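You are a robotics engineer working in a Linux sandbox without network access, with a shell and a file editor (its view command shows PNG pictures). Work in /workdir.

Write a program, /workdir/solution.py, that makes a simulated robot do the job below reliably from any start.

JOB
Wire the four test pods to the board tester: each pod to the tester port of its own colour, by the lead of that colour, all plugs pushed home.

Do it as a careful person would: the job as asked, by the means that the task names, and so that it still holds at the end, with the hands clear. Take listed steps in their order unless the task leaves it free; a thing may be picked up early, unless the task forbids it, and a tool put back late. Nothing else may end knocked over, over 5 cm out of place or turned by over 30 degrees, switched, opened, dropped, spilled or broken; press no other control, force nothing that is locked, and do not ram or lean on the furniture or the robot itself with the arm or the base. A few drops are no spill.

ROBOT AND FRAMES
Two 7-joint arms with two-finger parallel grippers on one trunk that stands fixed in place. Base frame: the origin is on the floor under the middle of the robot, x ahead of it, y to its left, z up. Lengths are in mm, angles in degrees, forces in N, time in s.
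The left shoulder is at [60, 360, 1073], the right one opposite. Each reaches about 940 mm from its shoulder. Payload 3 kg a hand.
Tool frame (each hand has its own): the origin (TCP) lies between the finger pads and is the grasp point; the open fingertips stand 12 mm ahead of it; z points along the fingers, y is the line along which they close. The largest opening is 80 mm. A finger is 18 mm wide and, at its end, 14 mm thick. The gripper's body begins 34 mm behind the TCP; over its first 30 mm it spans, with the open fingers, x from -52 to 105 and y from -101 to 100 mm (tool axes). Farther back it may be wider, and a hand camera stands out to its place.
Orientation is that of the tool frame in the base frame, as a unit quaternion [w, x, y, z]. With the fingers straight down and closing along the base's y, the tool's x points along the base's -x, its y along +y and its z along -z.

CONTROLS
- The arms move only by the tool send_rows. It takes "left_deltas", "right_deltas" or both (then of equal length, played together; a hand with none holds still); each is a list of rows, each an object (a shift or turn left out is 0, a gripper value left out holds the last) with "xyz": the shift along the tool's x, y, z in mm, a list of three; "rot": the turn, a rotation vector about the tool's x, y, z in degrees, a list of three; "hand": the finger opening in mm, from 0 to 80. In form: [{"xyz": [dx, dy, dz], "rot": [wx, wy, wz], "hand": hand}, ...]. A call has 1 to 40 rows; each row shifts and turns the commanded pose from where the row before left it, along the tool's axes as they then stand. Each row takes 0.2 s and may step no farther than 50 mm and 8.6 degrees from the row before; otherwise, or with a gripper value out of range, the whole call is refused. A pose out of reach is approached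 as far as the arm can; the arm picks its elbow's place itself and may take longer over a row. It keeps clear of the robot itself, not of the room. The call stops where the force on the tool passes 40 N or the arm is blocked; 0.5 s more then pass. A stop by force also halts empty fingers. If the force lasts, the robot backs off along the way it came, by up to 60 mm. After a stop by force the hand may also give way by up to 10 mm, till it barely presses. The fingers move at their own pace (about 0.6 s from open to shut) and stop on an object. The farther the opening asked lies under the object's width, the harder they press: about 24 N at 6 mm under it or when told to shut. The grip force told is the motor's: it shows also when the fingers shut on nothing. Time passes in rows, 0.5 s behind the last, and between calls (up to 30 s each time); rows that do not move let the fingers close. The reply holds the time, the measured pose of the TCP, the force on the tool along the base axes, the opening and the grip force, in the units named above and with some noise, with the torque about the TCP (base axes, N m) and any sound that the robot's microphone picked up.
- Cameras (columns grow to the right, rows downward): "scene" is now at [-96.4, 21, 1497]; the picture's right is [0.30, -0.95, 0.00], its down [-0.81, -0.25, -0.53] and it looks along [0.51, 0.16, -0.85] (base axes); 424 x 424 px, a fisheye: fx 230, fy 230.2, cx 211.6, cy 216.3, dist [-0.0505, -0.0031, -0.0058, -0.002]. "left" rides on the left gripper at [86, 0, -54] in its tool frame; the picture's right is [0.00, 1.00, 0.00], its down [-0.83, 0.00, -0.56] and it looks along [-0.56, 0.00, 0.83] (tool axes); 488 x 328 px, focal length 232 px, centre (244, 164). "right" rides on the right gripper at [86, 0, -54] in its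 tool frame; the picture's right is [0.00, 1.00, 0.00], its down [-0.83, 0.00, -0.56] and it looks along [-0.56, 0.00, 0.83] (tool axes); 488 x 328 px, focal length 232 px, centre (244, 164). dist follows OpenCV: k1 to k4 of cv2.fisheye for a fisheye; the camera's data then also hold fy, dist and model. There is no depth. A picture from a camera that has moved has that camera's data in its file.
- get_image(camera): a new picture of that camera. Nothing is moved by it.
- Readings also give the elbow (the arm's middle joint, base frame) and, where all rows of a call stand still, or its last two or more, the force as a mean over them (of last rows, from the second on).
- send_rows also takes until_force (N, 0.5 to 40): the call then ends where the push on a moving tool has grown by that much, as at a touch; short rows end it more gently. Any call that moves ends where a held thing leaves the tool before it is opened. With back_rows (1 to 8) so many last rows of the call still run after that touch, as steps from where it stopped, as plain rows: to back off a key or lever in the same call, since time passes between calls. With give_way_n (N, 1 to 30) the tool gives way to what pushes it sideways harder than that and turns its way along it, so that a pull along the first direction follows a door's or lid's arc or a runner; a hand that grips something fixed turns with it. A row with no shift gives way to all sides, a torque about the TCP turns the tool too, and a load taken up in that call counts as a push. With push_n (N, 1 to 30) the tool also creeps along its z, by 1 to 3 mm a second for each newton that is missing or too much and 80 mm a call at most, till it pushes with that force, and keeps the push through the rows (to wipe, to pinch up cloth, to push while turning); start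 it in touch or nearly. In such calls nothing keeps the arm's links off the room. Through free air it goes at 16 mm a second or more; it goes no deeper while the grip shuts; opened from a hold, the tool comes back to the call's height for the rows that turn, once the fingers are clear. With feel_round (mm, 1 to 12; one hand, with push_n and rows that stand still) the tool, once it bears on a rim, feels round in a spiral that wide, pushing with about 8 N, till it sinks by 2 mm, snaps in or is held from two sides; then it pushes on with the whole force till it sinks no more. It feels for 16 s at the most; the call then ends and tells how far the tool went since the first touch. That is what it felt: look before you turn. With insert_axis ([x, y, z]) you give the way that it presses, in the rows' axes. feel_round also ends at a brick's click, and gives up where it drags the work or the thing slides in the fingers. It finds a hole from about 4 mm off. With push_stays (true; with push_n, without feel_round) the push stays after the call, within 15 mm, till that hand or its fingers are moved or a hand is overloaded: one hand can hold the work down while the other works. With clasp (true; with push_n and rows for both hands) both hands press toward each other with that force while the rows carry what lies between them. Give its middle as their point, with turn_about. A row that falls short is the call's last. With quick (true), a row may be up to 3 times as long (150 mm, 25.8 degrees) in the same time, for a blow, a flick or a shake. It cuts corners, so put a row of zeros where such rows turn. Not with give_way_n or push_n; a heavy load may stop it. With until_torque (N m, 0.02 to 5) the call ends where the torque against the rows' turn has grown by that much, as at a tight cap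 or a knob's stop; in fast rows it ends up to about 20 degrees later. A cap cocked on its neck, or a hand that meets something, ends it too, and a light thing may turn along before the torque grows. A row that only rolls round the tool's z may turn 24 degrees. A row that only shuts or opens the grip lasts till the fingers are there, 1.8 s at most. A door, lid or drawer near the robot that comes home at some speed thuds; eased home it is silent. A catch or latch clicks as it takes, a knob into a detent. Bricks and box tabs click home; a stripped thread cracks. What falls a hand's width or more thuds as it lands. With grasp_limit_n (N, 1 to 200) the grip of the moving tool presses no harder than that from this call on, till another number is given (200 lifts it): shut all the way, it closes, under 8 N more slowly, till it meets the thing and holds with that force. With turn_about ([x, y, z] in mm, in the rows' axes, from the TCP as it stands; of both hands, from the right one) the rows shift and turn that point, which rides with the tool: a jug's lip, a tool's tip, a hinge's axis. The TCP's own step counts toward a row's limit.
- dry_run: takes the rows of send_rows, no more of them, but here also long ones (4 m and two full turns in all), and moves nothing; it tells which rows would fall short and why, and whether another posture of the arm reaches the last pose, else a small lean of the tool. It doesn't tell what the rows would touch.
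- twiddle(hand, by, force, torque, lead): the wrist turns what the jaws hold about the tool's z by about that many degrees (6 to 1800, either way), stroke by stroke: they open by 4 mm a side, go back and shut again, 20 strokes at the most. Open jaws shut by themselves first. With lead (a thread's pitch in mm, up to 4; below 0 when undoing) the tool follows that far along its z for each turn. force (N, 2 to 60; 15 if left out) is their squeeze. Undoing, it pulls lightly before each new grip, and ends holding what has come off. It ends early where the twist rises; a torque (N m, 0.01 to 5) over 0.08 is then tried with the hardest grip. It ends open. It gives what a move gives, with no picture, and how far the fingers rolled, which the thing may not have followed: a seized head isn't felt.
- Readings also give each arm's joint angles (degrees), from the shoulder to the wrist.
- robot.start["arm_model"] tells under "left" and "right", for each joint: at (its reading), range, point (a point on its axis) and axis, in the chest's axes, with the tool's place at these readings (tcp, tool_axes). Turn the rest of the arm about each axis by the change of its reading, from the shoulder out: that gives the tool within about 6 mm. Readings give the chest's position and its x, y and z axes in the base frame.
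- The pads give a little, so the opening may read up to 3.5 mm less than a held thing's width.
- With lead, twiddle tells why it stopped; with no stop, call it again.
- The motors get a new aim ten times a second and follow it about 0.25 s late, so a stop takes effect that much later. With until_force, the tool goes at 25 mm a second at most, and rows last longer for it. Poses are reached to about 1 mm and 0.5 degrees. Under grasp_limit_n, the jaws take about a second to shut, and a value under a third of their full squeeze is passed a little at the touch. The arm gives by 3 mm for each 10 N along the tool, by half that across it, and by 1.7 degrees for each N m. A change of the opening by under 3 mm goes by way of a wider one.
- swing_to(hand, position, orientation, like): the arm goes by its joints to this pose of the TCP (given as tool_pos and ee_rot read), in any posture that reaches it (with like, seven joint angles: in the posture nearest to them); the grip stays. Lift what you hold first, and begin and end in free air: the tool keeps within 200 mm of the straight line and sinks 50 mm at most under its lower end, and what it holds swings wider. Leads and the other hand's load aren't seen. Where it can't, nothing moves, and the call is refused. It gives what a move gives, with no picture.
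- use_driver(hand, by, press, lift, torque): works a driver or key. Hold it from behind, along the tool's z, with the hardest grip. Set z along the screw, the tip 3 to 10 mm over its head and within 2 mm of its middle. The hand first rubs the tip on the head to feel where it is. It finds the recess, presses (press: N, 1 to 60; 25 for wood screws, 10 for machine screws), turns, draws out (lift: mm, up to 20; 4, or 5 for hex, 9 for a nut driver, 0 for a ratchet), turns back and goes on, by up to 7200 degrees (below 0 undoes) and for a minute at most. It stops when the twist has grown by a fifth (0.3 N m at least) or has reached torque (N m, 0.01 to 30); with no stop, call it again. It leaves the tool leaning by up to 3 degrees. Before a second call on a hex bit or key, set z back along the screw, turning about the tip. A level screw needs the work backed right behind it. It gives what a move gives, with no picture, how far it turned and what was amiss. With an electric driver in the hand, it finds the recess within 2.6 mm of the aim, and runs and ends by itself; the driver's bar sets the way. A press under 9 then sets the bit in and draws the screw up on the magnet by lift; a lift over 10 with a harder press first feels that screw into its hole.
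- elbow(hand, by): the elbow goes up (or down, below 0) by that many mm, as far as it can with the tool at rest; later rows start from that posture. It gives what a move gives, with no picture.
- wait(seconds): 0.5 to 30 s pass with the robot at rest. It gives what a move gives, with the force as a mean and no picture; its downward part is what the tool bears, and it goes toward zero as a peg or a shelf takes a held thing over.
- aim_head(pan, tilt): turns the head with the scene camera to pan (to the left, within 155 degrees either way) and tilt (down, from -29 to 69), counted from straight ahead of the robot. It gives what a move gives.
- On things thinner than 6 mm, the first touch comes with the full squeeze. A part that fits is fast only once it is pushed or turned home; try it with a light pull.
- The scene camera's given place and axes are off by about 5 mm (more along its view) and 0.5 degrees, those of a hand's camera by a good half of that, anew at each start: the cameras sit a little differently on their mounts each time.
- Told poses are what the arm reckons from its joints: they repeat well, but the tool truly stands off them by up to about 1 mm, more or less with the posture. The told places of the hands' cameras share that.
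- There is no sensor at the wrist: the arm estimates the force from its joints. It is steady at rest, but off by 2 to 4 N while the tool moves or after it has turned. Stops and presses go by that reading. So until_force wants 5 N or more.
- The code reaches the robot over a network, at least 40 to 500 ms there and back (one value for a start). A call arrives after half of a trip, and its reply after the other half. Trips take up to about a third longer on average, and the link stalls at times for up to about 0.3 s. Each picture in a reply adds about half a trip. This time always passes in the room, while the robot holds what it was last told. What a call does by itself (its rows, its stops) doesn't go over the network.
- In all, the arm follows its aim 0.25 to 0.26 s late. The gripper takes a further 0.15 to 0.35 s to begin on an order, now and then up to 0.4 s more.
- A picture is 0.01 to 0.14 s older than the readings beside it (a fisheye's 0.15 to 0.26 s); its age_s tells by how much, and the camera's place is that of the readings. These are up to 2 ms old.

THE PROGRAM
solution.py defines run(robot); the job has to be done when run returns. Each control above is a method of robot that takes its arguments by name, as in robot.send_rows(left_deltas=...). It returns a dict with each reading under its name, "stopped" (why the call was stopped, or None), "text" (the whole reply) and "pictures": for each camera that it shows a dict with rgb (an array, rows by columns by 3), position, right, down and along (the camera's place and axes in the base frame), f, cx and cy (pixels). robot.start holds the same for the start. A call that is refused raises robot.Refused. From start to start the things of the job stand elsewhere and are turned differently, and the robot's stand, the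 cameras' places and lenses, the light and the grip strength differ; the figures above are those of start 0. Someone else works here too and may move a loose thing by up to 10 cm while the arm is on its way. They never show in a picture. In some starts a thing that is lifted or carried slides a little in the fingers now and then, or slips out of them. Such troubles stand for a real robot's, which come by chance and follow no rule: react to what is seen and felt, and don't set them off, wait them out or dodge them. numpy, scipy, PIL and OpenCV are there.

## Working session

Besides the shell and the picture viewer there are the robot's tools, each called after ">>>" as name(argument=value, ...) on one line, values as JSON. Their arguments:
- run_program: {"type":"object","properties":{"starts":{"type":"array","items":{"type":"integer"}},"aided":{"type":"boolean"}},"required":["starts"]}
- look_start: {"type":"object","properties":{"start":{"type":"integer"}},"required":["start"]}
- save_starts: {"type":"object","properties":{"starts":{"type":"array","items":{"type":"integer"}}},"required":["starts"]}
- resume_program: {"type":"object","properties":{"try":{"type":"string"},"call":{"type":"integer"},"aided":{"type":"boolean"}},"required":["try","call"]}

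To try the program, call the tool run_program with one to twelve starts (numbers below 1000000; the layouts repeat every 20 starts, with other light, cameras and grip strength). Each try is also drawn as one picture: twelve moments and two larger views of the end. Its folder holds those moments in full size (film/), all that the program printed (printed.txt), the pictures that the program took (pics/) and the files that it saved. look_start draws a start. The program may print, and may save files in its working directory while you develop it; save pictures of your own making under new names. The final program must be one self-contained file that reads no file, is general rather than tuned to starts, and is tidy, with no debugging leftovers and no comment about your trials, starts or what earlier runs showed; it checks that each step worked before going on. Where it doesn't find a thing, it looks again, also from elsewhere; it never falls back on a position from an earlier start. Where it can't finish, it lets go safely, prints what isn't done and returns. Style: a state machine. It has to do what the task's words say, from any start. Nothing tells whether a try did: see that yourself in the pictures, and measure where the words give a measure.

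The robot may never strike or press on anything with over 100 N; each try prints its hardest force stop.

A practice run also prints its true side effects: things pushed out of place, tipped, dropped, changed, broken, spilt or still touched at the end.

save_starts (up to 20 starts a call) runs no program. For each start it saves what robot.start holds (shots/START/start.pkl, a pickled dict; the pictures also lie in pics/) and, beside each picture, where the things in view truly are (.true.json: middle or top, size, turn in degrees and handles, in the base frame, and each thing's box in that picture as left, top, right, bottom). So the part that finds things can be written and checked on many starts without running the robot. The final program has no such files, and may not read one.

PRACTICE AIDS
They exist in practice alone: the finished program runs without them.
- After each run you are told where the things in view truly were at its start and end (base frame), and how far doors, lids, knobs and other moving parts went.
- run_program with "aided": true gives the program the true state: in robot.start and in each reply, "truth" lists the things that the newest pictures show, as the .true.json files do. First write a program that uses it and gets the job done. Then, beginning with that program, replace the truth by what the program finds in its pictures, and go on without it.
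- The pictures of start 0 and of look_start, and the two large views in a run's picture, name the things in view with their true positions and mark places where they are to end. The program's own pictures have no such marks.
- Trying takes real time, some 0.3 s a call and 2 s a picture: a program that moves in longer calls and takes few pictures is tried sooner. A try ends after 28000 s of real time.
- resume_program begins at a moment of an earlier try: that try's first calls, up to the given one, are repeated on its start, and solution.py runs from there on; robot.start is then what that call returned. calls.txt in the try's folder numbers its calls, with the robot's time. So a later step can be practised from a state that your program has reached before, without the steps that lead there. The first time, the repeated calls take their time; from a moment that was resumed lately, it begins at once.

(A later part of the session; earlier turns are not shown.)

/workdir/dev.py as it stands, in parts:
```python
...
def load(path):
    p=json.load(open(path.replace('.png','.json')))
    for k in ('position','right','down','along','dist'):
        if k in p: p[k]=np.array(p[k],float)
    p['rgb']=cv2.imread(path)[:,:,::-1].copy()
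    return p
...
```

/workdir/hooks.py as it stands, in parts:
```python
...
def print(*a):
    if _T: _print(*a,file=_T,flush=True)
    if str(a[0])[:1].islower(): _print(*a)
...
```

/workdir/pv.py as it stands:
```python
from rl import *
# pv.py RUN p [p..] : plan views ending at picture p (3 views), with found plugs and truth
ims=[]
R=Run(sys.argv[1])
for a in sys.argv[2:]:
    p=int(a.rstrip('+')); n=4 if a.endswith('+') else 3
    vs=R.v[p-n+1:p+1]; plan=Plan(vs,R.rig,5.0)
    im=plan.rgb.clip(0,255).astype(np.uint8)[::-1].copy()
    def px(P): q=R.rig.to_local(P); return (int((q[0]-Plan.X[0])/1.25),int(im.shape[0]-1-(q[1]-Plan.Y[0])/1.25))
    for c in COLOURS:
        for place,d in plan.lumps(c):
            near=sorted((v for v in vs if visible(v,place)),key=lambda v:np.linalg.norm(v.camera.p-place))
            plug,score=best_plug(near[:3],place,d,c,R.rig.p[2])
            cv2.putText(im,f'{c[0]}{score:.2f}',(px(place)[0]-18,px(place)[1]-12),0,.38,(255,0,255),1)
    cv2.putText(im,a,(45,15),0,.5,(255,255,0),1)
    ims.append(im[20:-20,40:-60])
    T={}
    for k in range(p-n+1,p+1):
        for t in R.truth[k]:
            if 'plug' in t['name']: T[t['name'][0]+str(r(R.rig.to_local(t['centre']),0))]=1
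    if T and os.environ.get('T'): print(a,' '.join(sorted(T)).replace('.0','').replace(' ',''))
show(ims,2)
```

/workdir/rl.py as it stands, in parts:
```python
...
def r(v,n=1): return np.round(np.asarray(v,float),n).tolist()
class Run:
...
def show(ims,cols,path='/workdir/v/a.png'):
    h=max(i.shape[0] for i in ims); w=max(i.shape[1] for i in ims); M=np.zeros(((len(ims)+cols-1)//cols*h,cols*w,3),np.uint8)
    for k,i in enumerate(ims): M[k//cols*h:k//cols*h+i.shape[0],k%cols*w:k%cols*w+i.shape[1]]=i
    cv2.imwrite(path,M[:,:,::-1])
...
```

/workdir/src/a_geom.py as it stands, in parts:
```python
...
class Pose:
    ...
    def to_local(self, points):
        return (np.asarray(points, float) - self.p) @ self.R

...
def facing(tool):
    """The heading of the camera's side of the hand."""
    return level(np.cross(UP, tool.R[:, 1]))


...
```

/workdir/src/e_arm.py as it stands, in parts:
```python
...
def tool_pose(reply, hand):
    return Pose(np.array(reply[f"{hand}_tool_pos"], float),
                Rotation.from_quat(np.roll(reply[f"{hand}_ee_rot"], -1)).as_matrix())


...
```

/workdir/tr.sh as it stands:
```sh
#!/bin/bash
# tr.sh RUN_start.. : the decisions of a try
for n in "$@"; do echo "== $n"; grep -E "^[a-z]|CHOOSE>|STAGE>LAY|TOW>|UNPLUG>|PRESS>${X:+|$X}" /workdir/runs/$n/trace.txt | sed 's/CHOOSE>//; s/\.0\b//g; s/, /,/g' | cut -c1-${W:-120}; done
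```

>>> run_program(starts=[150,158,140,142,144,147,151,153,155,157], aided=true)

```text
start 150: the program ran to its end; ended at 712 s after 450 calls; force stops 0; side effects: none; picture: runs/049_start150/film.png
truly, at the start (base frame, mm): white lead middle [458.0, -70.0, 763.0]; white plug middle [341.0, 54.0, 765.0], turned -137.0 degrees; white plug middle [575.0, -194.0, 765.0], turned -137.0 degrees; red lead middle [512.0, -65.0, 763.0]; red plug middle [627.0, -191.0, 765.0], turned -137.0 degrees; yellow lead middle [595.0, -63.0, 763.0]; yellow plug middle [510.0, 85.0, 765.0], turned -155.0 degrees; yellow plug middle [696.0, -199.0, 765.0], turned -142.0 degrees; blue lead middle [486.0, 44.0, 763.0]; blue plug middle [611.0, -70.0, 766.0], turned -130.0 degrees; hand brush middle [686.0, 234.0, 799.0], turned 143.0 degrees
truly, at the end (base frame, mm): white lead middle [678.0, -1.0, 880.0]; white plug middle [605.0, 52.0, 802.0], turned -46.0 degrees; white plug middle [722.0, -77.0, 797.0], turned 135.0 degrees; red lead middle [520.0, 147.0, 880.0]; red plug middle [453.0, 191.0, 797.0], turned -45.0 degrees; red plug middle [582.0, 74.0, 803.0], turned 134.0 degrees; yellow lead middle [576.0, 117.0, 868.0]; yellow plug middle [495.0, 151.0, 797.0], turned -44.0 degrees; yellow plug middle [628.0, 29.0, 803.0], turned 137.0 degrees; blue lead middle [642.0, 49.0, 872.0]; blue plug middle [560.0, 97.0, 803.0], turned -45.0 degrees; blue plug middle [681.0, -36.0, 797.0], turned 136.0 degrees; hand brush middle [686.0, 234.0, 799.0], turned 143.0 degrees
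injected slip in CARRY at [132.0, -106.0, 101.0] w 0.0
carry: a move ended early: the held thing left the tool
injected slip in STAGE at [115.0, -126.0, 40.0] w 0.0
stage: a move ended early: the held thing left the tool
insert: the yellow plug has not snapped in

start 158: the program ran to its end; ended at 626 s after 393 calls; force stops 0; side effects: none; picture: runs/049_start158/film.png
truly, at the start (base frame, mm): white lead middle [524.0, 15.0, 763.0]; white plug middle [401.0, 133.0, 765.0], turned -134.0 degrees; white plug middle [647.0, -103.0, 765.0], turned -134.0 degrees; red lead middle [524.0, 79.0, 763.0]; red plug middle [402.0, 198.0, 765.0], turned -134.0 degrees; red plug middle [646.0, -39.0, 765.0], turned -134.0 degrees; yellow lead middle [566.0, 95.0, 763.0]; yellow plug middle [446.0, 216.0, 765.0], turned -135.0 degrees; yellow plug middle [687.0, -25.0, 765.0], turned -135.0 degrees; blue lead middle [554.0, 168.0, 763.0]; blue plug middle [433.0, 288.0, 765.0], turned -135.0 degrees; blue plug middle [676.0, 49.0, 765.0], turned -135.0 degrees; hand brush middle [721.0, 340.0, 799.0], turned 143.0 degrees
truly, at the end (base frame, mm): white lead middle [717.0, 108.0, 877.0]; white plug middle [640.0, 158.0, 803.0], turned -45.0 degrees; white plug middle [757.0, 29.0, 797.0], turned 136.0 degrees; red lead middle [558.0, 258.0, 877.0]; red plug middle [488.0, 298.0, 797.0], turned -45.0 degrees; red plug middle [618.0, 181.0, 803.0], turned 135.0 degrees; yellow lead middle [609.0, 221.0, 872.0]; yellow plug middle [530.0, 257.0, 797.0], turned -45.0 degrees; yellow plug middle [663.0, 136.0, 802.0], turned 136.0 degrees; blue lead middle [674.0, 157.0, 873.0]; blue plug middle [595.0, 205.0, 803.0], turned -46.0 degrees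; blue plug middle [716.0, 70.0, 796.0], turned 135.0 degrees; hand brush middle [721.0, 340.0, 799.0], turned 143.0 degrees
injected slip in STAGE at [108.0, -147.0, 40.0] w 0.0
stage: a move ended early: the held thing left the tool
injected slip in CARRY at [131.0, -32.0, 68.0] w 0.0
carry: a move ended early: the held thing left the tool

start 140: the program ran to its end; ended at 1010 s after 642 calls; force stops 0; side effects: none; picture: runs/049_start140/film.png
truly, at the start (base frame, mm): white lead middle [390.0, 85.0, 763.0]; white plug middle [508.0, -38.0, 765.0], turned -136.0 degrees; red lead middle [434.0, 125.0, 763.0]; red plug middle [541.0, -8.0, 765.0], turned -141.0 degrees; yellow lead middle [573.0, 58.0, 763.0]; yellow plug middle [445.0, 171.0, 766.0], turned -132.0 degrees; yellow plug middle [701.0, -55.0, 765.0], turned -132.0 degrees; blue lead middle [482.0, 147.0, 763.0]; blue plug middle [592.0, 17.0, 765.0], turned -143.0 degrees; hand brush middle [650.0, 340.0, 799.0], turned 143.0 degrees
truly, at the end (base frame, mm): white lead middle [648.0, 111.0, 874.0]; white plug middle [570.0, 158.0, 803.0], turned -44.0 degrees; white plug middle [686.0, 29.0, 797.0], turned 136.0 degrees; red lead middle [491.0, 262.0, 875.0]; red plug middle [417.0, 297.0, 797.0], turned -45.0 degrees; red plug middle [548.0, 181.0, 803.0], turned 135.0 degrees; yellow lead middle [538.0, 223.0, 868.0]; yellow plug middle [459.0, 257.0, 797.0], turned -45.0 degrees; yellow plug middle [593.0, 136.0, 803.0], turned 137.0 degrees; blue lead middle [607.0, 147.0, 869.0]; blue plug middle [525.0, 204.0, 803.0], turned -44.0 degrees; blue plug middle [646.0, 70.0, 797.0], turned 136.0 degrees; hand brush middle [650.0, 340.0, 799.0],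 turned 143.0 degrees
injected slip in CARRY at [-132.0, -13.0, 68.0] w 0.0
carry: a move ended early: the held thing left the tool
injected slip in STAGE at [126.0, -188.0, 132.0] w 0.0
stage: a move ended early: the held thing left the tool
insert: a move ended early: stopped in row 3 (right hand): the held thing left the tool; the commanded pose is now the measured one

start 142: the program ran to its end; ended at 1461 s after 1456 calls; force stops 0; side effects: none; picture: runs/049_start142/film.png
truly, at the start (base frame, mm): white lead middle [591.0, -129.0, 763.0]; white plug middle [447.0, -41.0, 765.0], turned -127.0 degrees; white plug middle [735.0, -219.0, 765.0], turned -118.0 degrees; red lead middle [534.0, -77.0, 764.0]; red plug middle [647.0, -203.0, 765.0], turned -138.0 degrees; yellow lead middle [546.0, -36.0, 763.0]; yellow plug middle [665.0, -157.0, 765.0], turned -133.0 degrees; blue lead middle [573.0, -9.0, 763.0]; blue plug middle [458.0, 117.0, 765.0], turned -138.0 degrees; blue plug middle [687.0, -135.0, 765.0], turned -138.0 degrees; hand brush middle [721.0, 198.0, 799.0], turned 143.0 degrees
truly, at the end (base frame, mm): white lead middle [718.0, -20.0, 866.0]; white plug middle [640.0, 17.0, 803.0], turned -45.0 degrees; white plug middle [757.0, -113.0, 797.0], turned 135.0 degrees; red lead middle [568.0, 123.0, 868.0]; red plug middle [489.0, 156.0, 797.0], turned -45.0 degrees; red plug middle [618.0, 39.0, 803.0], turned 134.0 degrees; yellow lead middle [566.0, 36.0, 784.0]; yellow plug middle [494.0, 100.0, 777.0], turned -61.0 degrees; yellow plug middle [671.0, 9.0, 805.0], turned 153.0 degrees; blue lead middle [676.0, 17.0, 867.0]; blue plug middle [595.0, 62.0, 803.0], turned -45.0 degrees; blue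 plug middle [717.0, -71.0, 797.0], turned 136.0 degrees; hand brush middle [721.0, 198.0, 799.0], turned 143.0 degrees
injected slip in INSERT at [132.0, -13.0, 51.0] w 16.1
insert: the plug has slipped out of the fingers
injected slip in STAGE at [129.0, -105.0, 95.0] w 0.0
stage: a move ended early: the held thing left the tool
choose: no blue plug can be had just now
choose: no yellow plug can be had just now
choose: no white plug can be had just now
push: a move ended early: right hand out of reach, approached as far as the arm can
push: a move ended early: right hand out of reach, approached as far as the arm can
choose: no red plug can be had just now
lay_flat: the blue plug is not where it was
lay_flat: the blue plug is not where it was
lay_flat: the blue plug is not where it was
insert: the white plug has not snapped in
a yellow plug has come out
unplug: there is no yellow plug in its socket
choose: no yellow plug can be had just now
choose: no yellow plug can be had just now
choose: no yellow plug can be had just now
not done: the yellow pod has no plug
not done: the yellow port of the tester has no plug

start 144: the program ran to its end; ended at 663 s after 427 calls; force stops 0; side effects: none; picture: runs/049_start144/film.png
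truly, at the start (base frame, mm): white lead middle [486.0, -27.0, 763.0]; white plug middle [605.0, -149.0, 765.0], turned -136.0 degrees; red lead middle [486.0, 27.0, 763.0]; red plug middle [609.0, -91.0, 765.0], turned -134.0 degrees; yellow lead middle [612.0, -1.0, 763.0]; yellow plug middle [486.0, 114.0, 765.0], turned -132.0 degrees; yellow plug middle [739.0, -116.0, 765.0], turned -132.0 degrees; blue lead middle [509.0, 120.0, 763.0]; blue plug middle [629.0, -1.0, 765.0], turned -135.0 degrees; hand brush middle [686.0, 304.0, 799.0], turned 143.0 degrees
truly, at the end (base frame, mm): white lead middle [682.0, 45.0, 849.0]; white plug middle [605.0, 123.0, 803.0], turned -45.0 degrees; white plug middle [722.0, -7.0, 797.0], turned 135.0 degrees; red lead middle [527.0, 228.0, 873.0]; red plug middle [453.0, 262.0, 797.0], turned -45.0 degrees; red plug middle [583.0, 145.0, 803.0], turned 135.0 degrees; yellow lead middle [575.0, 186.0, 870.0]; yellow plug middle [494.0, 221.0, 797.0], turned -46.0 degrees; yellow plug middle [628.0, 100.0, 803.0], turned 137.0 degrees; blue lead middle [639.0, 121.0, 872.0]; blue plug middle [560.0, 169.0, 803.0], turned -45.0 degrees; blue plug middle [681.0, 34.0, 797.0], turned 135.0 degrees; hand brush middle [686.0, 304.0, 799.0], turned 143.0 degrees
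injected slip in STAGE at [178.0, -81.0, 39.0] w 0.0
stage: a move ended early: the held thing left the tool
injected slip in INSERT at [47.0, -5.0, 68.0] w 19.0
insert: a move ended early: the held thing left the tool

start 147: the program ran to its end; ended at 778 s after 518 calls; force stops 0; side effects: none; picture: runs/049_start147/film.png
truly, at the start (base frame, mm): white lead middle [484.0, -97.0, 763.0]; white plug middle [359.0, 18.0, 765.0], turned -133.0 degrees; white plug middle [610.0, -212.0, 765.0], turned -133.0 degrees; red lead middle [587.0, -90.0, 763.0]; red plug middle [499.0, 55.0, 768.0], turned -158.0 degrees; red plug middle [702.0, -215.0, 765.0], turned -135.0 degrees; yellow lead middle [481.0, 0.0, 763.0]; yellow plug middle [347.0, 106.0, 765.0], turned -128.0 degrees; yellow plug middle [614.0, -105.0, 766.0], turned -130.0 degrees; blue lead middle [512.0, 26.0, 763.0]; blue plug middle [378.0, 131.0, 765.0], turned -128.0 degrees; blue plug middle [645.0, -80.0, 765.0], turned -128.0 degrees; hand brush middle [686.0, 234.0, 799.0], turned 143.0 degrees; scorched mouse shell middle [905.0, -85.0, 774.0], turned 107.0 degrees
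truly, at the end (base frame, mm): white lead middle [680.0, 1.0, 879.0]; white plug middle [605.0, 52.0, 803.0], turned -45.0 degrees; white plug middle [722.0, -77.0, 796.0], turned 135.0 degrees; red lead middle [521.0, 151.0, 879.0]; red plug middle [453.0, 191.0, 797.0], turned -45.0 degrees; red plug middle [582.0, 75.0, 803.0], turned 135.0 degrees; yellow lead middle [581.0, 114.0, 870.0]; yellow plug middle [494.0, 151.0, 797.0], turned -45.0 degrees; yellow plug middle [628.0, 29.0, 803.0], turned 135.0 degrees; blue lead middle [636.0, 48.0, 875.0]; blue plug middle [560.0, 97.0, 803.0], turned -46.0 degrees; blue plug middle [681.0, -36.0, 797.0], turned 135.0 degrees; hand brush middle [686.0, 234.0, 799.0], turned 143.0 degrees
injected slip in INSERT at [-132.0, -11.0, 59.0] w 0.0
insert: a move ended early: the held thing left the tool
injected slip in STAGE at [-183.0, -128.0, 27.0] w 0.0
stage: a move ended early: the held thing left the tool
carry: a move ended early: stopped in row 10 (right hand): the held thing left the tool; the commanded pose is now the measured one
stage: a move ended early: stopped in row 5 (right hand): the held thing left the tool; the commanded pose is now the measured one

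start 151: the program ran to its end; ended at 710 s after 479 calls; force stops 0; side effects: none; picture: runs/049_start151/film.png
truly, at the start (base frame, mm): white lead middle [626.0, -132.0, 763.0]; white plug middle [497.0, -22.0, 765.0], turned -130.0 degrees; white plug middle [756.0, -243.0, 765.0], turned -130.0 degrees; red lead middle [583.0, -63.0, 763.0]; red plug middle [457.0, 53.0, 765.0], turned -133.0 degrees; red plug middle [708.0, -179.0, 765.0], turned -133.0 degrees; yellow lead middle [669.0, -90.0, 763.0]; yellow plug middle [541.0, 23.0, 765.0], turned -132.0 degrees; yellow plug middle [797.0, -203.0, 765.0], turned -132.0 degrees; blue lead middle [627.0, -2.0, 763.0]; blue plug middle [505.0, 117.0, 765.0], turned -134.0 degrees; blue plug middle [749.0, -122.0, 765.0], turned -134.0 degrees; hand brush middle [792.0, 198.0, 799.0], turned 143.0 degrees
truly, at the end (base frame, mm): white lead middle [788.0, -34.0, 878.0]; white plug middle [712.0, 17.0, 803.0], turned -45.0 degrees; white plug middle [828.0, -113.0, 797.0], turned 135.0 degrees; red lead middle [632.0, 121.0, 874.0]; red plug middle [558.0, 156.0, 797.0], turned -45.0 degrees; red plug middle [689.0, 39.0, 802.0], turned 134.0 degrees; yellow lead middle [684.0, 79.0, 869.0]; yellow plug middle [600.0, 115.0, 797.0], turned -45.0 degrees; yellow plug middle [734.0, -6.0, 803.0], turned 136.0 degrees; blue lead middle [747.0, -11.0, 822.0]; blue plug middle [665.0, 62.0, 803.0], turned -46.0 degrees; blue plug middle [806.0, -152.0, 770.0], turned -178.0 degrees; hand brush middle [792.0, 198.0, 799.0], turned 143.0 degrees
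insert: the blue plug has slipped
injected slip in INSERT at [132.0, -12.0, 55.0] w 0.0
insert: a move ended early: the held thing left the tool
grip: the fingers met something on the way down
grip: the blue plug is not where it was
grip: the blue plug is not where it was
grip: the blue plug is not where it was
grip: the blue plug is not where it was
grip: the blue plug is not where it was
injected slip in STAGE at [-147.0, -91.0, 40.0] w 0.0
stage: a move ended early: the held thing left the tool
not done: the blue pod has no plug

start 153: the program ran to its end; ended at 852 s after 531 calls; force stops 0; side effects: none; picture: runs/049_start153/film.png
truly, at the start (base frame, mm): white lead middle [601.0, -122.0, 763.0]; white plug middle [474.0, -9.0, 765.0], turned -132.0 degrees; white plug middle [729.0, -236.0, 765.0], turned -132.0 degrees; red lead middle [538.0, -5.0, 763.0]; red plug middle [417.0, 116.0, 765.0], turned -135.0 degrees; red plug middle [659.0, -125.0, 765.0], turned -135.0 degrees; yellow lead middle [672.0, -42.0, 763.0]; yellow plug middle [544.0, 71.0, 765.0], turned -132.0 degrees; yellow plug middle [799.0, -156.0, 765.0], turned -132.0 degrees; blue lead middle [602.0, 47.0, 763.0]; blue plug middle [481.0, 167.0, 765.0], turned -135.0 degrees; blue plug middle [724.0, -73.0, 765.0], turned -135.0 degrees; hand brush middle [756.0, 234.0, 799.0], turned 143.0 degrees
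truly, at the end (base frame, mm): white lead middle [753.0, -22.0, 841.0]; white plug middle [676.0, 52.0, 803.0], turned -45.0 degrees; white plug middle [793.0, -77.0, 796.0], turned 135.0 degrees; red lead middle [597.0, 158.0, 873.0]; red plug middle [524.0, 192.0, 797.0], turned -46.0 degrees; red plug middle [653.0, 75.0, 802.0], turned 134.0 degrees; yellow lead middle [642.0, 117.0, 869.0]; yellow plug middle [565.0, 151.0, 797.0], turned -45.0 degrees; yellow plug middle [699.0, 30.0, 803.0], turned 135.0 degrees; blue lead middle [713.0, 49.0, 873.0]; blue plug middle [631.0, 99.0, 803.0], turned -45.0 degrees; blue plug middle [751.0, -36.0, 797.0], turned 135.0 degrees; hand brush middle [756.0, 234.0, 799.0], turned 143.0 degrees
grip: the fingers met something on the way down
grip: the fingers met something on the way down
injected slip in CARRY at [79.0, -101.0, 106.0] w 0.0
carry: a move ended early: the held thing left the tool
injected slip in STAGE at [237.0, -135.0, 41.0] w 0.0
stage: a move ended early: the held thing left the tool

start 155: the program ran to its end; ended at 955 s after 566 calls; force stops 0; side effects: none; picture: runs/049_start155/film.png
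truly, at the start (base frame, mm): white lead middle [563.0, 14.0, 763.0]; white plug middle [441.0, 132.0, 765.0], turned -135.0 degrees; white plug middle [688.0, -103.0, 765.0], turned -130.0 degrees; red lead middle [499.0, 62.0, 763.0]; red plug middle [369.0, 172.0, 765.0], turned -135.0 degrees; red plug middle [636.0, -39.0, 766.0], turned -128.0 degrees; yellow lead middle [566.0, 99.0, 763.0]; yellow plug middle [449.0, 222.0, 765.0], turned -136.0 degrees; yellow plug middle [684.0, -24.0, 765.0], turned -136.0 degrees; blue lead middle [627.0, 97.0, 763.0]; blue plug middle [505.0, 217.0, 765.0], turned -134.0 degrees; blue plug middle [748.0, -22.0, 765.0], turned -134.0 degrees; hand brush middle [721.0, 340.0, 799.0], turned 143.0 degrees
truly, at the end (base frame, mm): white lead middle [708.0, 111.0, 828.0]; white plug middle [641.0, 159.0, 803.0], turned -44.0 degrees; white plug middle [758.0, 29.0, 797.0], turned 136.0 degrees; red lead middle [559.0, 262.0, 874.0]; red plug middle [489.0, 298.0, 796.0], turned -45.0 degrees; red plug middle [618.0, 181.0, 803.0], turned 134.0 degrees; yellow lead middle [612.0, 200.0, 832.0]; yellow plug middle [530.0, 257.0, 797.0], turned -45.0 degrees; yellow plug middle [663.0, 136.0, 803.0], turned 136.0 degrees; blue lead middle [666.0, 161.0, 873.0]; blue plug middle [596.0, 204.0, 803.0], turned -45.0 degrees; blue plug middle [716.0, 70.0, 797.0], turned 135.0 degrees; hand brush middle [721.0, 340.0, 799.0], turned 143.0 degrees
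injected slip in CARRY at [48.0, -2.0, 72.0] w 0.0
carry: a move ended early: the held thing left the tool
injected slip in INSERT at [18.0, -1.0, 66.0] w 0.0
insert: the plug has slipped out of the fingers

start 157: the program ran to its end; ended at 597 s after 371 calls; force stops 0; side effects: none; picture: runs/049_start157/film.png
truly, at the start (base frame, mm): white lead middle [434.0, 25.0, 763.0]; white plug middle [314.0, 146.0, 765.0], turned -135.0 degrees; white plug middle [554.0, -96.0, 765.0], turned -135.0 degrees; red lead middle [515.0, 14.0, 763.0]; red plug middle [640.0, -101.0, 765.0], turned -133.0 degrees; yellow lead middle [531.0, 60.0, 763.0]; yellow plug middle [410.0, 181.0, 765.0], turned -135.0 degrees; yellow plug middle [652.0, -60.0, 765.0], turned -135.0 degrees; blue lead middle [538.0, 109.0, 763.0]; blue plug middle [419.0, 230.0, 765.0], turned -135.0 degrees; blue plug middle [658.0, -13.0, 765.0], turned -135.0 degrees; hand brush middle [686.0, 304.0, 799.0], turned 143.0 degrees; scorched mouse shell middle [905.0, -14.0, 774.0], turned 107.0 degrees
truly, at the end (base frame, mm): white lead middle [679.0, 72.0, 879.0]; white plug middle [605.0, 123.0, 802.0], turned -45.0 degrees; white plug middle [722.0, -6.0, 796.0], turned 135.0 degrees; red lead middle [522.0, 220.0, 878.0]; red plug middle [453.0, 262.0, 797.0], turned -46.0 degrees; red plug middle [582.0, 145.0, 803.0], turned 134.0 degrees; yellow lead middle [566.0, 183.0, 873.0]; yellow plug middle [494.0, 221.0, 797.0], turned -45.0 degrees; yellow plug middle [628.0, 100.0, 803.0], turned 136.0 degrees; blue lead middle [637.0, 119.0, 875.0]; blue plug middle [559.0, 169.0, 803.0], turned -45.0 degrees; blue plug middle [681.0, 35.0, 797.0],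 turned 135.0 degrees; hand brush middle [686.0, 304.0, 799.0], turned 143.0 degrees
injected slip in STAGE at [170.0, -131.0, 39.0] w 0.0
stage: a move ended early: the held thing left the tool
injected slip in CARRY at [155.0, -144.0, 92.0] w 0.0
carry: a move ended early: the held thing left the tool
```

```bash
cd /workdir; X='INSERT>REL|STAGE>' W=112 ./tr.sh 049_start151 | head -50;  X='INSERT>REL|STAGE>' W=112 ./tr.sh 049_start142 | head -64
```

```text
== 049_start151
GRIP #31 p14 t44 blue 2 [-200.3,-65.9,4.9] [-89,-0,-2] (30,0) 
STAGE>TILT #39 p15 t62 blue 2 [-172,-184,5.5] [-105,0,0] (30,0) 
INSERT>RELEASE #50 p18 t82 
GRIP #61 p21 t95 blue 6 [139.4,-53.2,5.2] [42,-0,2] (30,0) 
STAGE>TILT #69 p22 t110 blue 6 [80,-184,5.5] [43,0,0] (30,0) 
insert: the blue plug has slipped
STAGE>CHOOSE #91 p26 t159 
GRIP #99 p29 t165 blue 6 [77.2,-177.9,5.3] [13,-1,-2] (30,0) 
STAGE>TILT #107 p30 t179 blue 6 [56,-184,5.5] [13,0,0] (30,0) 
injected slip in INSERT at [132,-12,55] w 0
insert: a move ended early: the held thing left the tool
GRIP #130 p36 t207 blue 6 [201,-40.6,7.5] [37,-16,90] (0,0) 
grip: the fingers met something on the way down
GRIP #145 p40 t228 blue 6 [201.4,-39.9,7.3] [38,-17,90] (0,0) 
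grip: the blue plug is not where it was
GRIP #158 p44 t246 blue 6 [200.5,-39.6,8.1] [38,-17,90] (0,-15) 
grip: the blue plug is not where it was
GRIP #171 p48 t264 blue 6 [201,-39.6,7.9] [37,-16,90] (0,-15) 
grip: the blue plug is not where it was
GRIP #184 p52 t282 blue 6 [200.7,-40,8.1] [36,-15,90] (-15,0) 
grip: the blue plug is not where it was
GRIP #197 p56 t300 blue 6 [201.6,-40.3,7.6] [33,-13,90] (-15,0) 
grip: the blue plug is not where it was
GRIP #210 p60 t319 yellow None [-108.7,-106.9,5.3] [-87,-0,-2] (30,0) prep
STAGE>CHOOSE #220 p61 t338 
GRIP #228 p64 t346 yellow 5 [193.2,-87.7,4.9] [88,-2,2] (30,0) 
STAGE>TILT #236 p65 t362 yellow 5 [176,-184,5.5] [87,0,0] (30,0) 
INSERT>RELEASE #247 p68 t382 
GRIP #258 p71 t393 yellow 1 [-150.2,-86.2,5.3] [-39,-0,-2] (30,0) 
injected slip in STAGE at [-147,-91,40] w 0
stage: a move ended early: the held thing left the tool
STAGE>RECOVER #267 p72 t408 yellow 1 [-136,-120,5.5] [-84,0,0] (30,0) 
GRIP #280 p75 t422 yellow 1 [-150.4,-86.2,7.3] [-27,-7,-1] (15,0) 
STAGE>CHOOSE #292 p76 t441 
GRIP #300 p79 t447 yellow 1 [-136.4,-118.2,5.5] [-29,-1,-2] (30,0) 
STAGE>TILT #308 p80 t462 yellow 1 [-40,-184,5.5] [-29,0,0] (30,0) 
INSERT>RELEASE #319 p83 t479 
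GRIP #330 p86 t491 red 3 [152.2,-132.3,4.7] [93,-3,0] (30,0) 
STAGE>TILT #338 p87 t506 red 3 [140,-120,5.5] [92,0,0] (30,0) 
INSERT>RELEASE #349 p90 t525 
GRIP #360 p93 t536 red 0 [-199.4,-143.6,5.1] [-37,-1,-2] (30,0) 
STAGE>TILT #368 p94 t549 red 0 [-172,-152,5.5] [-51,0,0] (30,0) 
INSERT>RELEASE #379 p97 t574 
GRIP #389 p100 t585 white 4 [-109.2,-170,5.7] [-84,-0,2] (50,0) 
INSERT>RELEASE #402 p104 t610 
GRIP #413 p107 t622 white 7 [228,-133.5,5.1] [44,0,6] (30,0) 
STAGE>TILT #420 p108 t633 white 7 [225.5,-130.9,5.5] [44,0,0] (30,0) 
INSERT>RELEASE #431 p111 t651 
CHECK #434 p111 t656 
== 049_start142
GRIP #27 p12 t42 blue 2 [-184.1,-49.6,4.9] [-93,0,-3] (30,0) 
STAGE>TILT #35 p13 t62 blue 2 [-124,-152,5.5] [-93,0,0] (30,0) 
INSERT>RELEASE #46 p16 t82 
GRIP #57 p19 t94 blue 6 [174.4,-61.9,4.8] [60,-4,2] (30,0) 
STAGE>TILT #65 p20 t111 blue 6 [128,-168,5.5] [58,0,0] (30,0) 
injected slip in INSERT at [132,-13,51] w 16.1
insert: the plug has slipped out of the fingers
injected slip in STAGE at [129,-105,95] w 0
stage: a move ended early: the held thing left the tool
STAGE>RECOVER #84 p23 t140 blue None [104,-176,5.5] [15,0,0] (50,0) 
choose: no blue plug can be had just now
RECOVER #200 p30 t153 
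choose: no yellow plug can be had just now
RECOVER #216 p37 t184 
choose: no white plug can be had just now
RECOVER #386 p40 t193 
PUSH #437 p43 t228 red 3 [177,-141.9,5] [89,-2,-0]  
push: a move ended early: right hand out of reach,approached as far as the arm can
PUSH #489 p46 t245 red 3 [176.9,-141.6,4.6] [89,-3,-0]  
push: a move ended early: right hand out of reach,approached as far as the arm can
choose: no red plug can be had just now
RECOVER #582 p49 t262 
UNPLUG #690 p52 t284 
UNPLUG>TOW #696 p52 t315 
TOW>STAGE #697 p52 t316 
STAGE>CHOOSE #702 p52 t327 
GRIP #718 p59 t346 blue 2 [-161,-143.7,14] [-53,-16,102] (-15,30) 
STAGE>CHOOSE #728 p60 t364 
GRIP #736 p63 t372 blue None [-137.7,-164.1,6.9] [0,-2,-10] (30,0) acrossprep
STAGE>LAY_FLAT #745 p64 t396 blue None [-136,-88,5.5] [-74,0,0] (30,0) acrossprep
lay_flat: the blue plug is not where it was
PUSH #757 p68 t410 red None [-162.8,-121.5,4.9] [-92,0,2]  prep
GRIP #772 p72 t434 yellow None [-184.5,-87.2,5.4] [-94,0,-4] (30,0) prep
STAGE>CHOOSE #782 p73 t457 
GRIP #793 p76 t465 red 3 [175.9,-141.8,4.1] [88,-3,1] (30,0) 
STAGE>TILT #801 p77 t494 red 3 [176,-160,5.5] [88,0,0] (30,0) 
INSERT>RELEASE #812 p80 t514 
GRIP #823 p83 t526 red 0 [-160.7,-144.3,5.7] [-78,-1,-2] (30,0) 
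STAGE>TILT #831 p84 t544 red 0 [-148,-168,5.5] [-63,0,0] (30,0) 
INSERT>RELEASE #842 p87 t564 
GRIP #857 p90 t576 yellow 5 [172.4,-95.1,5.7] [105,-0,4] (30,0) 
STAGE>TILT #865 p91 t594 yellow 5 [200,-144,5.5] [104,0,0] (30,0) 
INSERT>RELEASE #876 p94 t616 
GRIP #887 p97 t628 yellow 1 [-122.9,-121.5,7.8] [-79,0,17] (30,0) 
STAGE>LAY_FLAT #896 p98 t645 yellow None [-124,-136,5.5] [-79,0,0] (30,0) 
GRIP #918 p102 t673 yellow 1 [-122.2,-141.5,5.4] [-77,0,-1] (30,0) 
STAGE>TILT #925 p103 t687 yellow 1 [-124,-136,5.5] [-76,0,0] (30,0) 
INSERT>RELEASE #936 p106 t706 
GRIP #954 p113 t729 blue None [135.3,-156.9,3.9] [44,-1,-1] (30,0) towprep
TOW>STAGE #961 p114 t743 
STAGE>CHOOSE #968 p114 t755 
GRIP #983 p121 t772 blue None [237,-168.4,5.1] [58,-1,0] (30,0) towprep
TOW>STAGE #990 p122 t787 
STAGE>CHOOSE #995 p122 t796 
GRIP #1010 p129 t813 blue None [260.9,-167.1,5.2] [67,-2,2] (30,0) towprep
TOW>STAGE #1017 p130 t827 
STAGE>CHOOSE #1024 p130 t840 
GRIP #1033 p133 t847 blue None [19.8,-129.6,7] [-162,-10,1] (30,180) prep
STAGE>CHOOSE #1045 p134 t868 
GRIP #1052 p137 t876 blue 6 [284.1,-148,5] [88,-4,-0] (50,0) 
INSERT>RELEASE #1065 p141 t902 
GRIP #1076 p144 t914 blue 2 [-64.8,-101.3,7.8] [-35,-1,89] (0,0) 
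STAGE>LAY_FLAT #1085 p145 t928 blue None [-52,-136,5.5] [-48,0,0] (0,0) 
```

```bash
cd /workdir && cat > t1.py <<'E'
from rl import *
ims=[]
for name,ks in (('049_start151',(25,34,37,41)),('049_start142',(24,25,26,50,54,55,60,65))):
    R=Run(name)
    for k in ks:
        im=R.v[k].rgb.clip(0,255).astype(np.uint8).copy()
        cv2.putText(im,name[-3:]+' '+str(k),(5,20),0,.7,(255,0,255),2); ims.append(cv2.resize(im,None,fx=.75,fy=.75,interpolation=cv2.INTER_AREA))
show(ims,4)
E
python t1.py; sed -n '/^STAGE>TILT #69/,/^STAGE>CHOOSE #91/p;/^CHOOSE>GRIP #130/,/^CHOOSE>GRIP #158/p' runs/049_start151/trace.txt | grep -v loose | cut -c1-150 | sed 's/, /,/g; s/\.0\b//g'
```

```text
STAGE>TILT #69 p22 t110 blue 6 [80,-184,5.5] [43,0,0] (30,0) 
TILT>CARRY #72 p22 t115 
   held p23 [0.49] tcp in plug [-7.9,0.8,11] lean 50 w 16.4 err[0.1,-0.5,-1.4] tilt 90
   held p24 [0.6] tcp in plug [-7.9,0.8,11.2] lean 50.3 w 16.4 err[1,-1.6,-1.4] tilt 1
   aside -0.32
CARRY>INSERT #76 p24 t123 
   held p25 [0.51] tcp in plug [-7.8,0.7,11.4] lean 50.6 w 16.4 err[0.5,-2.2,-1.3] tilt 1
   #79 ['until_force'] at [133.1,-11.6,48.7] off [1,-0,-1.2] F [-0,0,-0] w 15.6  
   #80 ['push_n','feel_round','insert_axis'] at [134,-20.5,37.4] off  F [-7,8,4] w 16  
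INSERT>INSERT #82 p25 t145 
   held p26 [0.22] tcp in plug [-4.9,1.5,11.3] lean 50.5 w 16 err[7,-3.1,4] tilt 11
insert: the blue plug has slipped
INSERT>RECOVER #83 p26 t145 
RECOVER>STAGE #86 p26 t150 
   #89 ['until_force'] at [78.1,-179.6,23.6] off [-1.1,-0.7,7.4] F [0,1,0] w 15.6  stopped in row 3 TOUCH
STAGE>CHOOSE #91 p26 t159 
CHOOSE>GRIP #130 p36 t207 blue 6 [201,-40.6,7.5] [37,-16,90] (0,0) 
   watch p37 [0.36] [200.4,-39,7.3] [44,-28,93] err[-2.4,-5,-2.9] tilt 68
   #134 ['until_force'] at [202,-40.5,28.6] off [0.9,-0.8,11.2] F [1,-0,-1] w 25  stopped in row 3 TOUCH
grip: the fingers met something on the way down
GRIP>RECOVER #134 p37 t217 
RECOVER>CHOOSE #137 p37 t221 
CHOOSE>GRIP #145 p40 t228 blue 6 [201.4,-39.9,7.3] [38,-17,90] (0,0) 
   watch p41 [0.3] [200.7,-39,7.6] [44,-28,93] err[-2.3,-4.6,-2.1] tilt 68
grip: the blue plug is not where it was
GRIP>RECOVER #147 p41 t235 
RECOVER>CHOOSE #150 p41 t239 
CHOOSE>GRIP #158 p44 t246 blue 6 [200.5,-39.6,8.1] [38,-17,90] (0,-15) 
```

View /workdir/v/a.png

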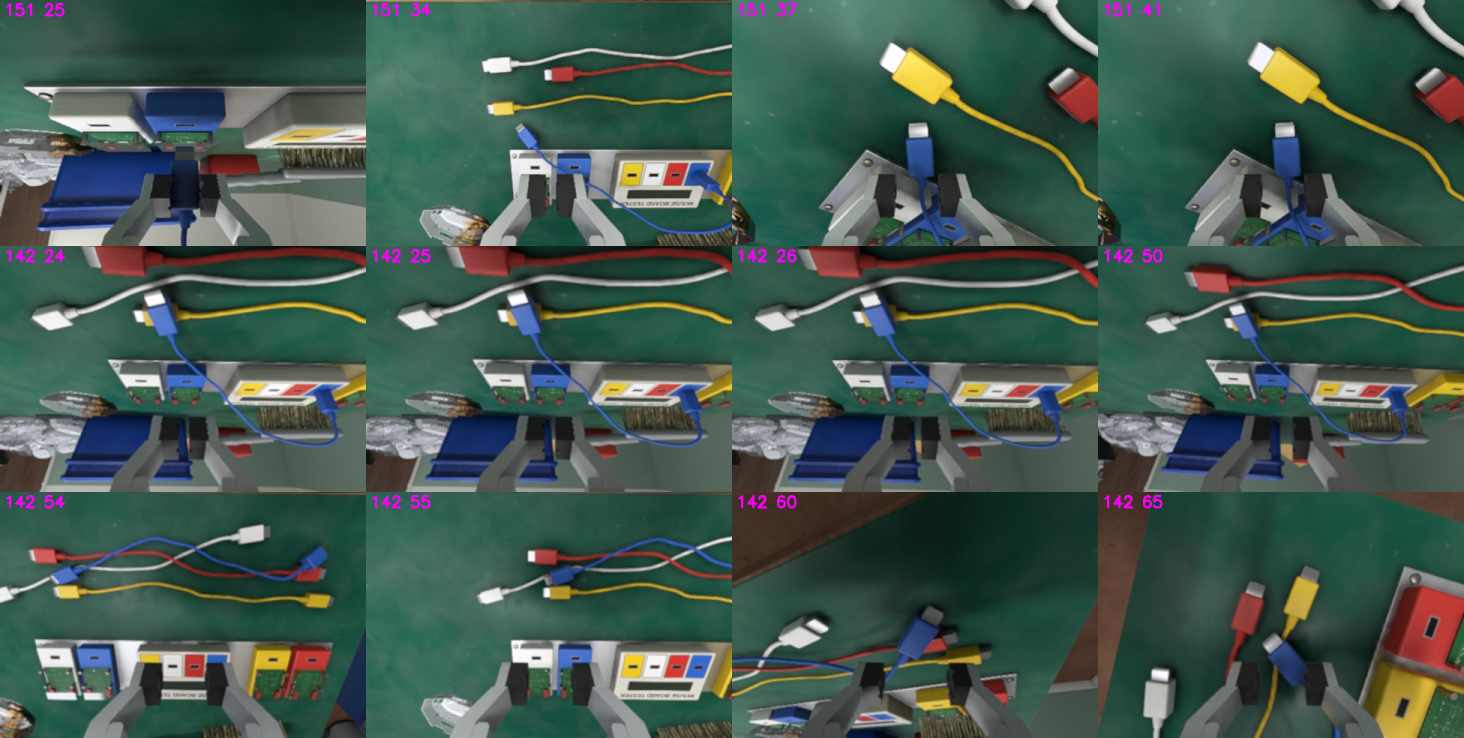

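```bash
cd /workdir && cat > t1.py <<'E'
from rl import *
R=Run('049_start142')
for i in list(range(76,95)):
    n,k,o,p=R.log[i-1]
    if n=='send_rows':
        P=tool_pose(o,'right'); h=R.rig.R.T@facing(P)
        print(i,len(k['right_deltas']),r(R.rig.to_local(P.p),0),'hd',r(np.degrees(np.arctan2(h[0],-h[1])),0),'z',r(R.rig.R.T@P.R[:,2],2),(o['stopped'] or '')[:40],r(o['right_joint angles'],0),[(a,b) for a,b in o.items() if 'reach' in a])
print(R.log[89][2]['text'][:900])
print(R.start['arm_model']['right'])
# how often do scan views miss their place?
for d in sorted(glob.glob('runs/04[6-9]_*')):
    st,log=pickle.load(open(d+'/log.pkl','rb'))
    o=[i+1 for i,x in enumerate(log) if x[0]=='send_rows' and any('out of reach' in a for a in x[2])]
    if o: print(d[5:],len(o),o[:8])
E
python t1.py | sed 's/\.0\b//g; s/, /,/g' | cut -c1-900
```

```text
76 4 [132,-13,51] hd 0 z [-0,0.65,-0.76]  [-10,54,25,101,-72,-8,29] []
77 3 [132,-13,51] hd 0 z [-0,0.65,-0.76]  [-10,54,25,101,-72,-8,29] []
78 3 [132,-13,51] hd 0 z [-0,0.65,-0.76]  [-10,54,25,101,-72,-8,29] []
79 5 [132,-40,54] hd 0 z [-0,0.65,-0.76]  [-2,48,14,106,-71,-16,33] []
80 5 [132,-100,95] hd 0 z [-0,0.65,-0.76]  [-0,37,6,119,-71,-23,35] []
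82 3 [130,-106,95] hd 1 z [-0.01,0.56,-0.83]  [4,38,2,104,-117,-22,83] []
83 4 [129,-105,95] hd 1 z [-0.01,0.56,-0.83]  [5,38,2,104,-117,-22,84] []
84 3 [129,-105,95] hd 1 z [-0.01,0.56,-0.83]  [5,38,2,104,-117,-22,84] []
85 3 [129,-105,95] hd 1 z [-0.01,0.56,-0.83]  [5,38,2,104,-117,-22,84] []
86 2 [129,-105,95] hd 1 z [-0.01,0.56,-0.83]  [5,38,2,104,-117,-22,84] []
87 9 [137,-101,106] hd 1 z [-0.01,0.44,-0.9]  [16,42,-7,88,-144,-33,118] [('right hand out of reach,approached as far as the arm can','row 2 (row 2: joint 6,7 at its end (1 is at the shoulder); short by 10 mm and 5 degrees)')]
89 8 [134,-102,108] hd 1 z [-0,0.43,-0.9]  [17,42,-8,89,-144,-33,119] [('right hand out of reach,approached as far as the arm can','row 1 (row 1: joint 6,7 at its end (1 is at the shoulder); short by 23 mm and 6 degrees)')]
91 10 [124,-103,108] hd 1 z [0.01,0.43,-0.9]  [20,40,-9,90,-144,-32,120] [('right hand out of reach,approached as far as the arm can','row 1 (row 1: joint 6,7 at its end (1 is at the shoulder); short by 29 mm and 4 degrees)')]
93 7 [125,-104,108] hd 1 z [0.01,0.43,-0.9]  [20,40,-9,91,-144,-32,120] [('right hand out of reach,approached as far as the arm can','row 1 (row 1: joint 6,7 at its end (1 is at the shoulder); short by 24 mm and 8 degrees)')]
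taken
{'at': [2.58,-11.61,-0.29,130.83,-0.01,60.78,2.51],'range': [[-164,164],[-99,99],[-164,164],[6,174],[-164,164],[-33,179],[-209,119]],'point': [[60,-360,0],[60,-360,0],[-3.6,-362.9,309.5],[77.2,-359.6,326.1],[452.3,-344.5,210.7],[452.3,-344.5,210.7],[540.2,-340.9,103.7]],'axis': [[0,0,1],[-0.0451,0.999,0],[-0.2011,-0.0091,0.9795],[-0.0401,0.9992,0.001],[0.8721,0.0355,-0.4881],[-0.0402,0.9992,0.0008],[0,0.0008,-1]],'slides': [False,False,False,False,False,False,False],'tcp': [540.2,-340.8,3.7],'tool_axes': [[-1,0.0036,0],[0.0036,1,0.0008],[0,0.0008,-1]]}
046_start210 12 [387,390,391,406,409,410,425,428]
047_start205 1 [393]
047_start230 1 [308]
048_start258 1 [266]
049_start140 2 [118,479]
049_start142 31 [87,89,91,93,95,97,99,203]
```

```bash
cd /workdir && cat runs/04[6-9]_*/trace.txt | grep -c "^INSERT>RELEASE"; for f in runs/04[6-9]_*/trace.txt; do grep -B5 "^INSERT>INSERT" $f | grep -v "CARRY>\|^--" | sed "s|^|${f:7:10} |; s/\['push_n', 'feel_round', 'insert_axis'\]/PUSH/; s/\['until_force'\]/T/; s/, /,/g; s/\.0\b//g; s/tcp in plug//; s/   / /" | cut -c1-135; done
```

```text
312
6_start209  aside 0.28
6_start209  held p58 [0.59]  [-4.3,-0.6,11.8] lean 50.4 w 16.2 
6_start209  #212 T at [-16.7,-2.4,66.4] off [-0.6,1,23.1] F [-1,-2,2] w 16.2  stopped in row 3 TOUCH
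6_start209  #213 PUSH at [-16.3,-5.2,53.5] off  F [0,-2,1] w 16.2  stopped in row 2 (right hand): sank
6_start209 INSERT>INSERT #214 p58 t379 
6_start210  aside -0.34
6_start210  held p71 [0.42]  [-8.6,1,10.7] lean 49.1 w 16.2 
6_start210  #276 T at [-189.5,-10.3,53.8] off [-0.5,0.9,3.9] F [0,-1,1] w 16.2  stopped in row 3 TOUCH
6_start210  #277 PUSH at [-191.2,-9.9,52.3] off  F [-3,-0,7] w 16.2  
6_start210 INSERT>INSERT #278 p71 t468 
7_start230  aside -0.14
7_start230  held p79 [0.51]  [-4.5,0.1,11.2] lean 49.8 w 16.4 
7_start230  #298 T at [18.2,-1.2,68.4] off [4.3,2,26.6] F [0,0,2] w 16.4  stopped in row 3 TOUCH
7_start230  #299 PUSH at [18.3,-8.9,61.1] off  F [-0,0,-0] w 16.4  stopped in row 2 (right hand): sank
7_start230 INSERT>INSERT #300 p79 t530 
7_start230  aside -0.49
7_start230  held p87 [0.51]  [-6.2,0.2,12.5] lean 49.3 w 16 
7_start230  #338 T at [17,-3.2,66] off [2.5,0.5,18.1] F [-0,-1,2] w 16  stopped in row 3 TOUCH
7_start230  #339 PUSH at [20.3,-8,57.8] off  F [-2,-0,1] w 16  stopped in row 2 (right hand): sank
7_start230 INSERT>INSERT #340 p87 t622 
8_start258  aside 0.24
8_start258  held p63 [0.68]  [-5.3,0.2,13.3] lean 49.5 w 16 
8_start258  #237 T at [-189.1,-13.2,45.8] off [-0.2,-0.7,-0.5] F [-1,-1,-0] w 0  stopped in row 3 (right hand): the held thing left the
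8_start258  #238 PUSH at [-190.4,-14.8,36.9] off  F [2,-0,3] w 13.8  stopped in row 2 (right hand): the force on the tool passed its li
8_start258 INSERT>INSERT #239 p63 t411 
9_start142  aside -0.04
9_start142  held p170 [0.44]  [-5.2,0.1,9.7] lean 50 w 16.3 err[1.1,0.7,1.2] tilt 1
9_start142  #1187 T at [15.6,0.1,69.7] off [-1.1,1.6,28] F [-1,1,2] w 16.3  stopped in row 3 TOUCH
9_start142  #1188 PUSH at [16.4,-3.2,62.9] off  F [-0,-1,3] w 16.3  stopped in row 2 (right hand): sank
9_start142 INSERT>INSERT #1189 p170 t1080 
9_start142  aside -0.28
9_start142  held p185 [0.42]  [-6.2,0.1,11] lean 50.2 w 16.3 err[1.6,0.4,0.9] tilt 0
9_start142  #1260 T at [16.3,-1.3,67.4] off [0.6,1.4,20.7] F [0,-1,4] w 16.3  stopped in row 3 TOUCH
9_start142  #1261 PUSH at [13.3,-3.9,56.1] off  F [1,3,2] w 16.3  stopped in row 2 (right hand): sank
9_start142 INSERT>INSERT #1262 p185 t1213 
9_start150  aside -0.2
9_start150  held p62 [0.44]  [-7.9,0.3,9.5] lean 49.9 w 16.3 err[-0.7,-0.2,-5.2] tilt 17
9_start150  #251 T at [-131.7,-8.4,52.9] off [1,1.4,3.6] F [0,-1,0] w 16.3  stopped in row 3 TOUCH
9_start150  #252 PUSH at [-128,-17.5,45.2] off  F [0,-1,0] w 16.3  stopped in row 2 (right hand): sank
9_start150 INSERT>INSERT #253 p62 t408 
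9_start151  aside -0.32
9_start151  held p25 [0.51]  [-7.8,0.7,11.4] lean 50.6 w 16.4 err[0.5,-2.2,-1.3] tilt 1
9_start151  #79 T at [133.1,-11.6,48.7] off [1,-0,-1.2] F [-0,0,-0] w 15.6  
9_start151  #80 PUSH at [134,-20.5,37.4] off  F [-7,8,4] w 16  
9_start151 INSERT>INSERT #82 p25 t145 
9_start155  aside 0.82
9_start155  held p92 [0.45]  [-4.7,-0,11.4] lean 50.8 w 16 err[-0.3,-0.5,0] tilt 6
9_start155  #335 T at [18.2,-1.2,67.7] off [2.2,2.1,24.8] F [1,1,2] w 16  stopped in row 3 TOUCH
9_start155  #336 PUSH at [19.7,-4.6,60.8] off  F [-1,-1,-0] w 16  stopped in row 2 (right hand): sank
9_start155 INSERT>INSERT #337 p92 t592 
```

```bash
cd /workdir && X='INSERT>|STAGE>' W=112 ./tr.sh 049_start142 | tail -n +65 | cut -c1-100; python - <<'E'
import pickle
st,log=pickle.load(open('/workdir/runs/049_start142/log.pkl','rb'))
print([(i+1,x[2]['heard']) for i,x in enumerate(log) if x[2].get('heard')])
E
python pv.py 049_start142 109 117 133 144
```

```text
STAGE>LAY_FLAT #1085 p145 t928 blue None [-52,-136,5.5] [-48,0,0] (0,0) 
lay_flat: the blue plug is not where it was
GRIP #1100 p149 t944 blue 2 [-48.5,-142.6,10.5] [-23,1,91] (30,0) 
STAGE>LAY_FLAT #1109 p150 t958 blue None [-52,-136,5.5] [-37,0,0] (30,0) 
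lay_flat: the blue plug is not where it was
GRIP #1124 p154 t973 blue 2 [-42.7,-141.1,7.3] [-20,-1,17] (30,0) 
STAGE>LAY_FLAT #1133 p155 t989 blue None [-40,-136,5.5] [-64,0,0] (30,0) 
GRIP #1146 p159 t1002 blue 2 [-39.4,-137.1,6.3] [-50,-4,-1] (30,0) 
STAGE>TILT #1154 p160 t1016 blue 2 [-40,-128,5.5] [-80,0,0] (30,0) 
INSERT>RELEASE #1165 p163 t1038 
GRIP #1175 p166 t1050 white 4 [-80.4,-171.1,5.6] [-83,0,-1] (50,0) 
INSERT>INSERT #1189 p170 t1080 
insert: the white plug has not snapped in
INSERT>RECOVER #1194 p171 t1101 
STAGE>CHOOSE #1204 p171 t1119 
GRIP #1212 p174 t1127 white 7 [254.3,-82,5.4] [40,-1,3] (30,0) 
STAGE>TILT #1220 p175 t1140 white 7 [260,-120,5.5] [71,0,0] (30,0) 
INSERT>RELEASE #1231 p178 t1161 
GRIP #1242 p181 t1173 white 4 [-20.5,-136.8,6.5] [-18,-7,1] (30,0) 
STAGE>TILT #1250 p182 t1186 white 4 [-20.3,-135.9,5.5] [-63,0,0] (30,0) 
INSERT>INSERT #1262 p185 t1213 
INSERT>RELEASE #1266 p186 t1220 
CHECK #1269 p186 t1225 
PRESS>CHOOSE #1292 p191 t1254 
CHECK #1292 p191 t1254 
PRESS>CHOOSE #1315 p196 t1284 
CHECK #1315 p196 t1284 
PRESS>CHOOSE #1338 p201 t1313 
CHECK #1338 p201 t1313 
PRESS>CHOOSE #1361 p206 t1342 
CHECK #1361 p206 t1342 
a yellow plug has come out
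UNPLUG #1387 p218 t1370 
unplug: there is no yellow plug in its socket
UNPLUG>RECOVER #1390 p218 t1378 
choose: no yellow plug can be had just now
RECOVER #1408 p225 t1400 
choose: no yellow plug can be had just now
RECOVER #1424 p232 t1420 
choose: no yellow plug can be had just now
RECOVER #1440 p239 t1439 
CHECK #1442 p239 t1444 
not done: the yellow pod has no plug
not done: the yellow port of the tester has no plug
[(46, 'snap'), (694, 'pop'), (812, 'snap'), (842, 'snap'), (876, 'snap'), (936, 'snap'), (1065, 'snap'), (1165, 'snap'), (1231, 'snap'), (1266, 'snap'), (1358, 'pop'), (1389, 'pop')]
```

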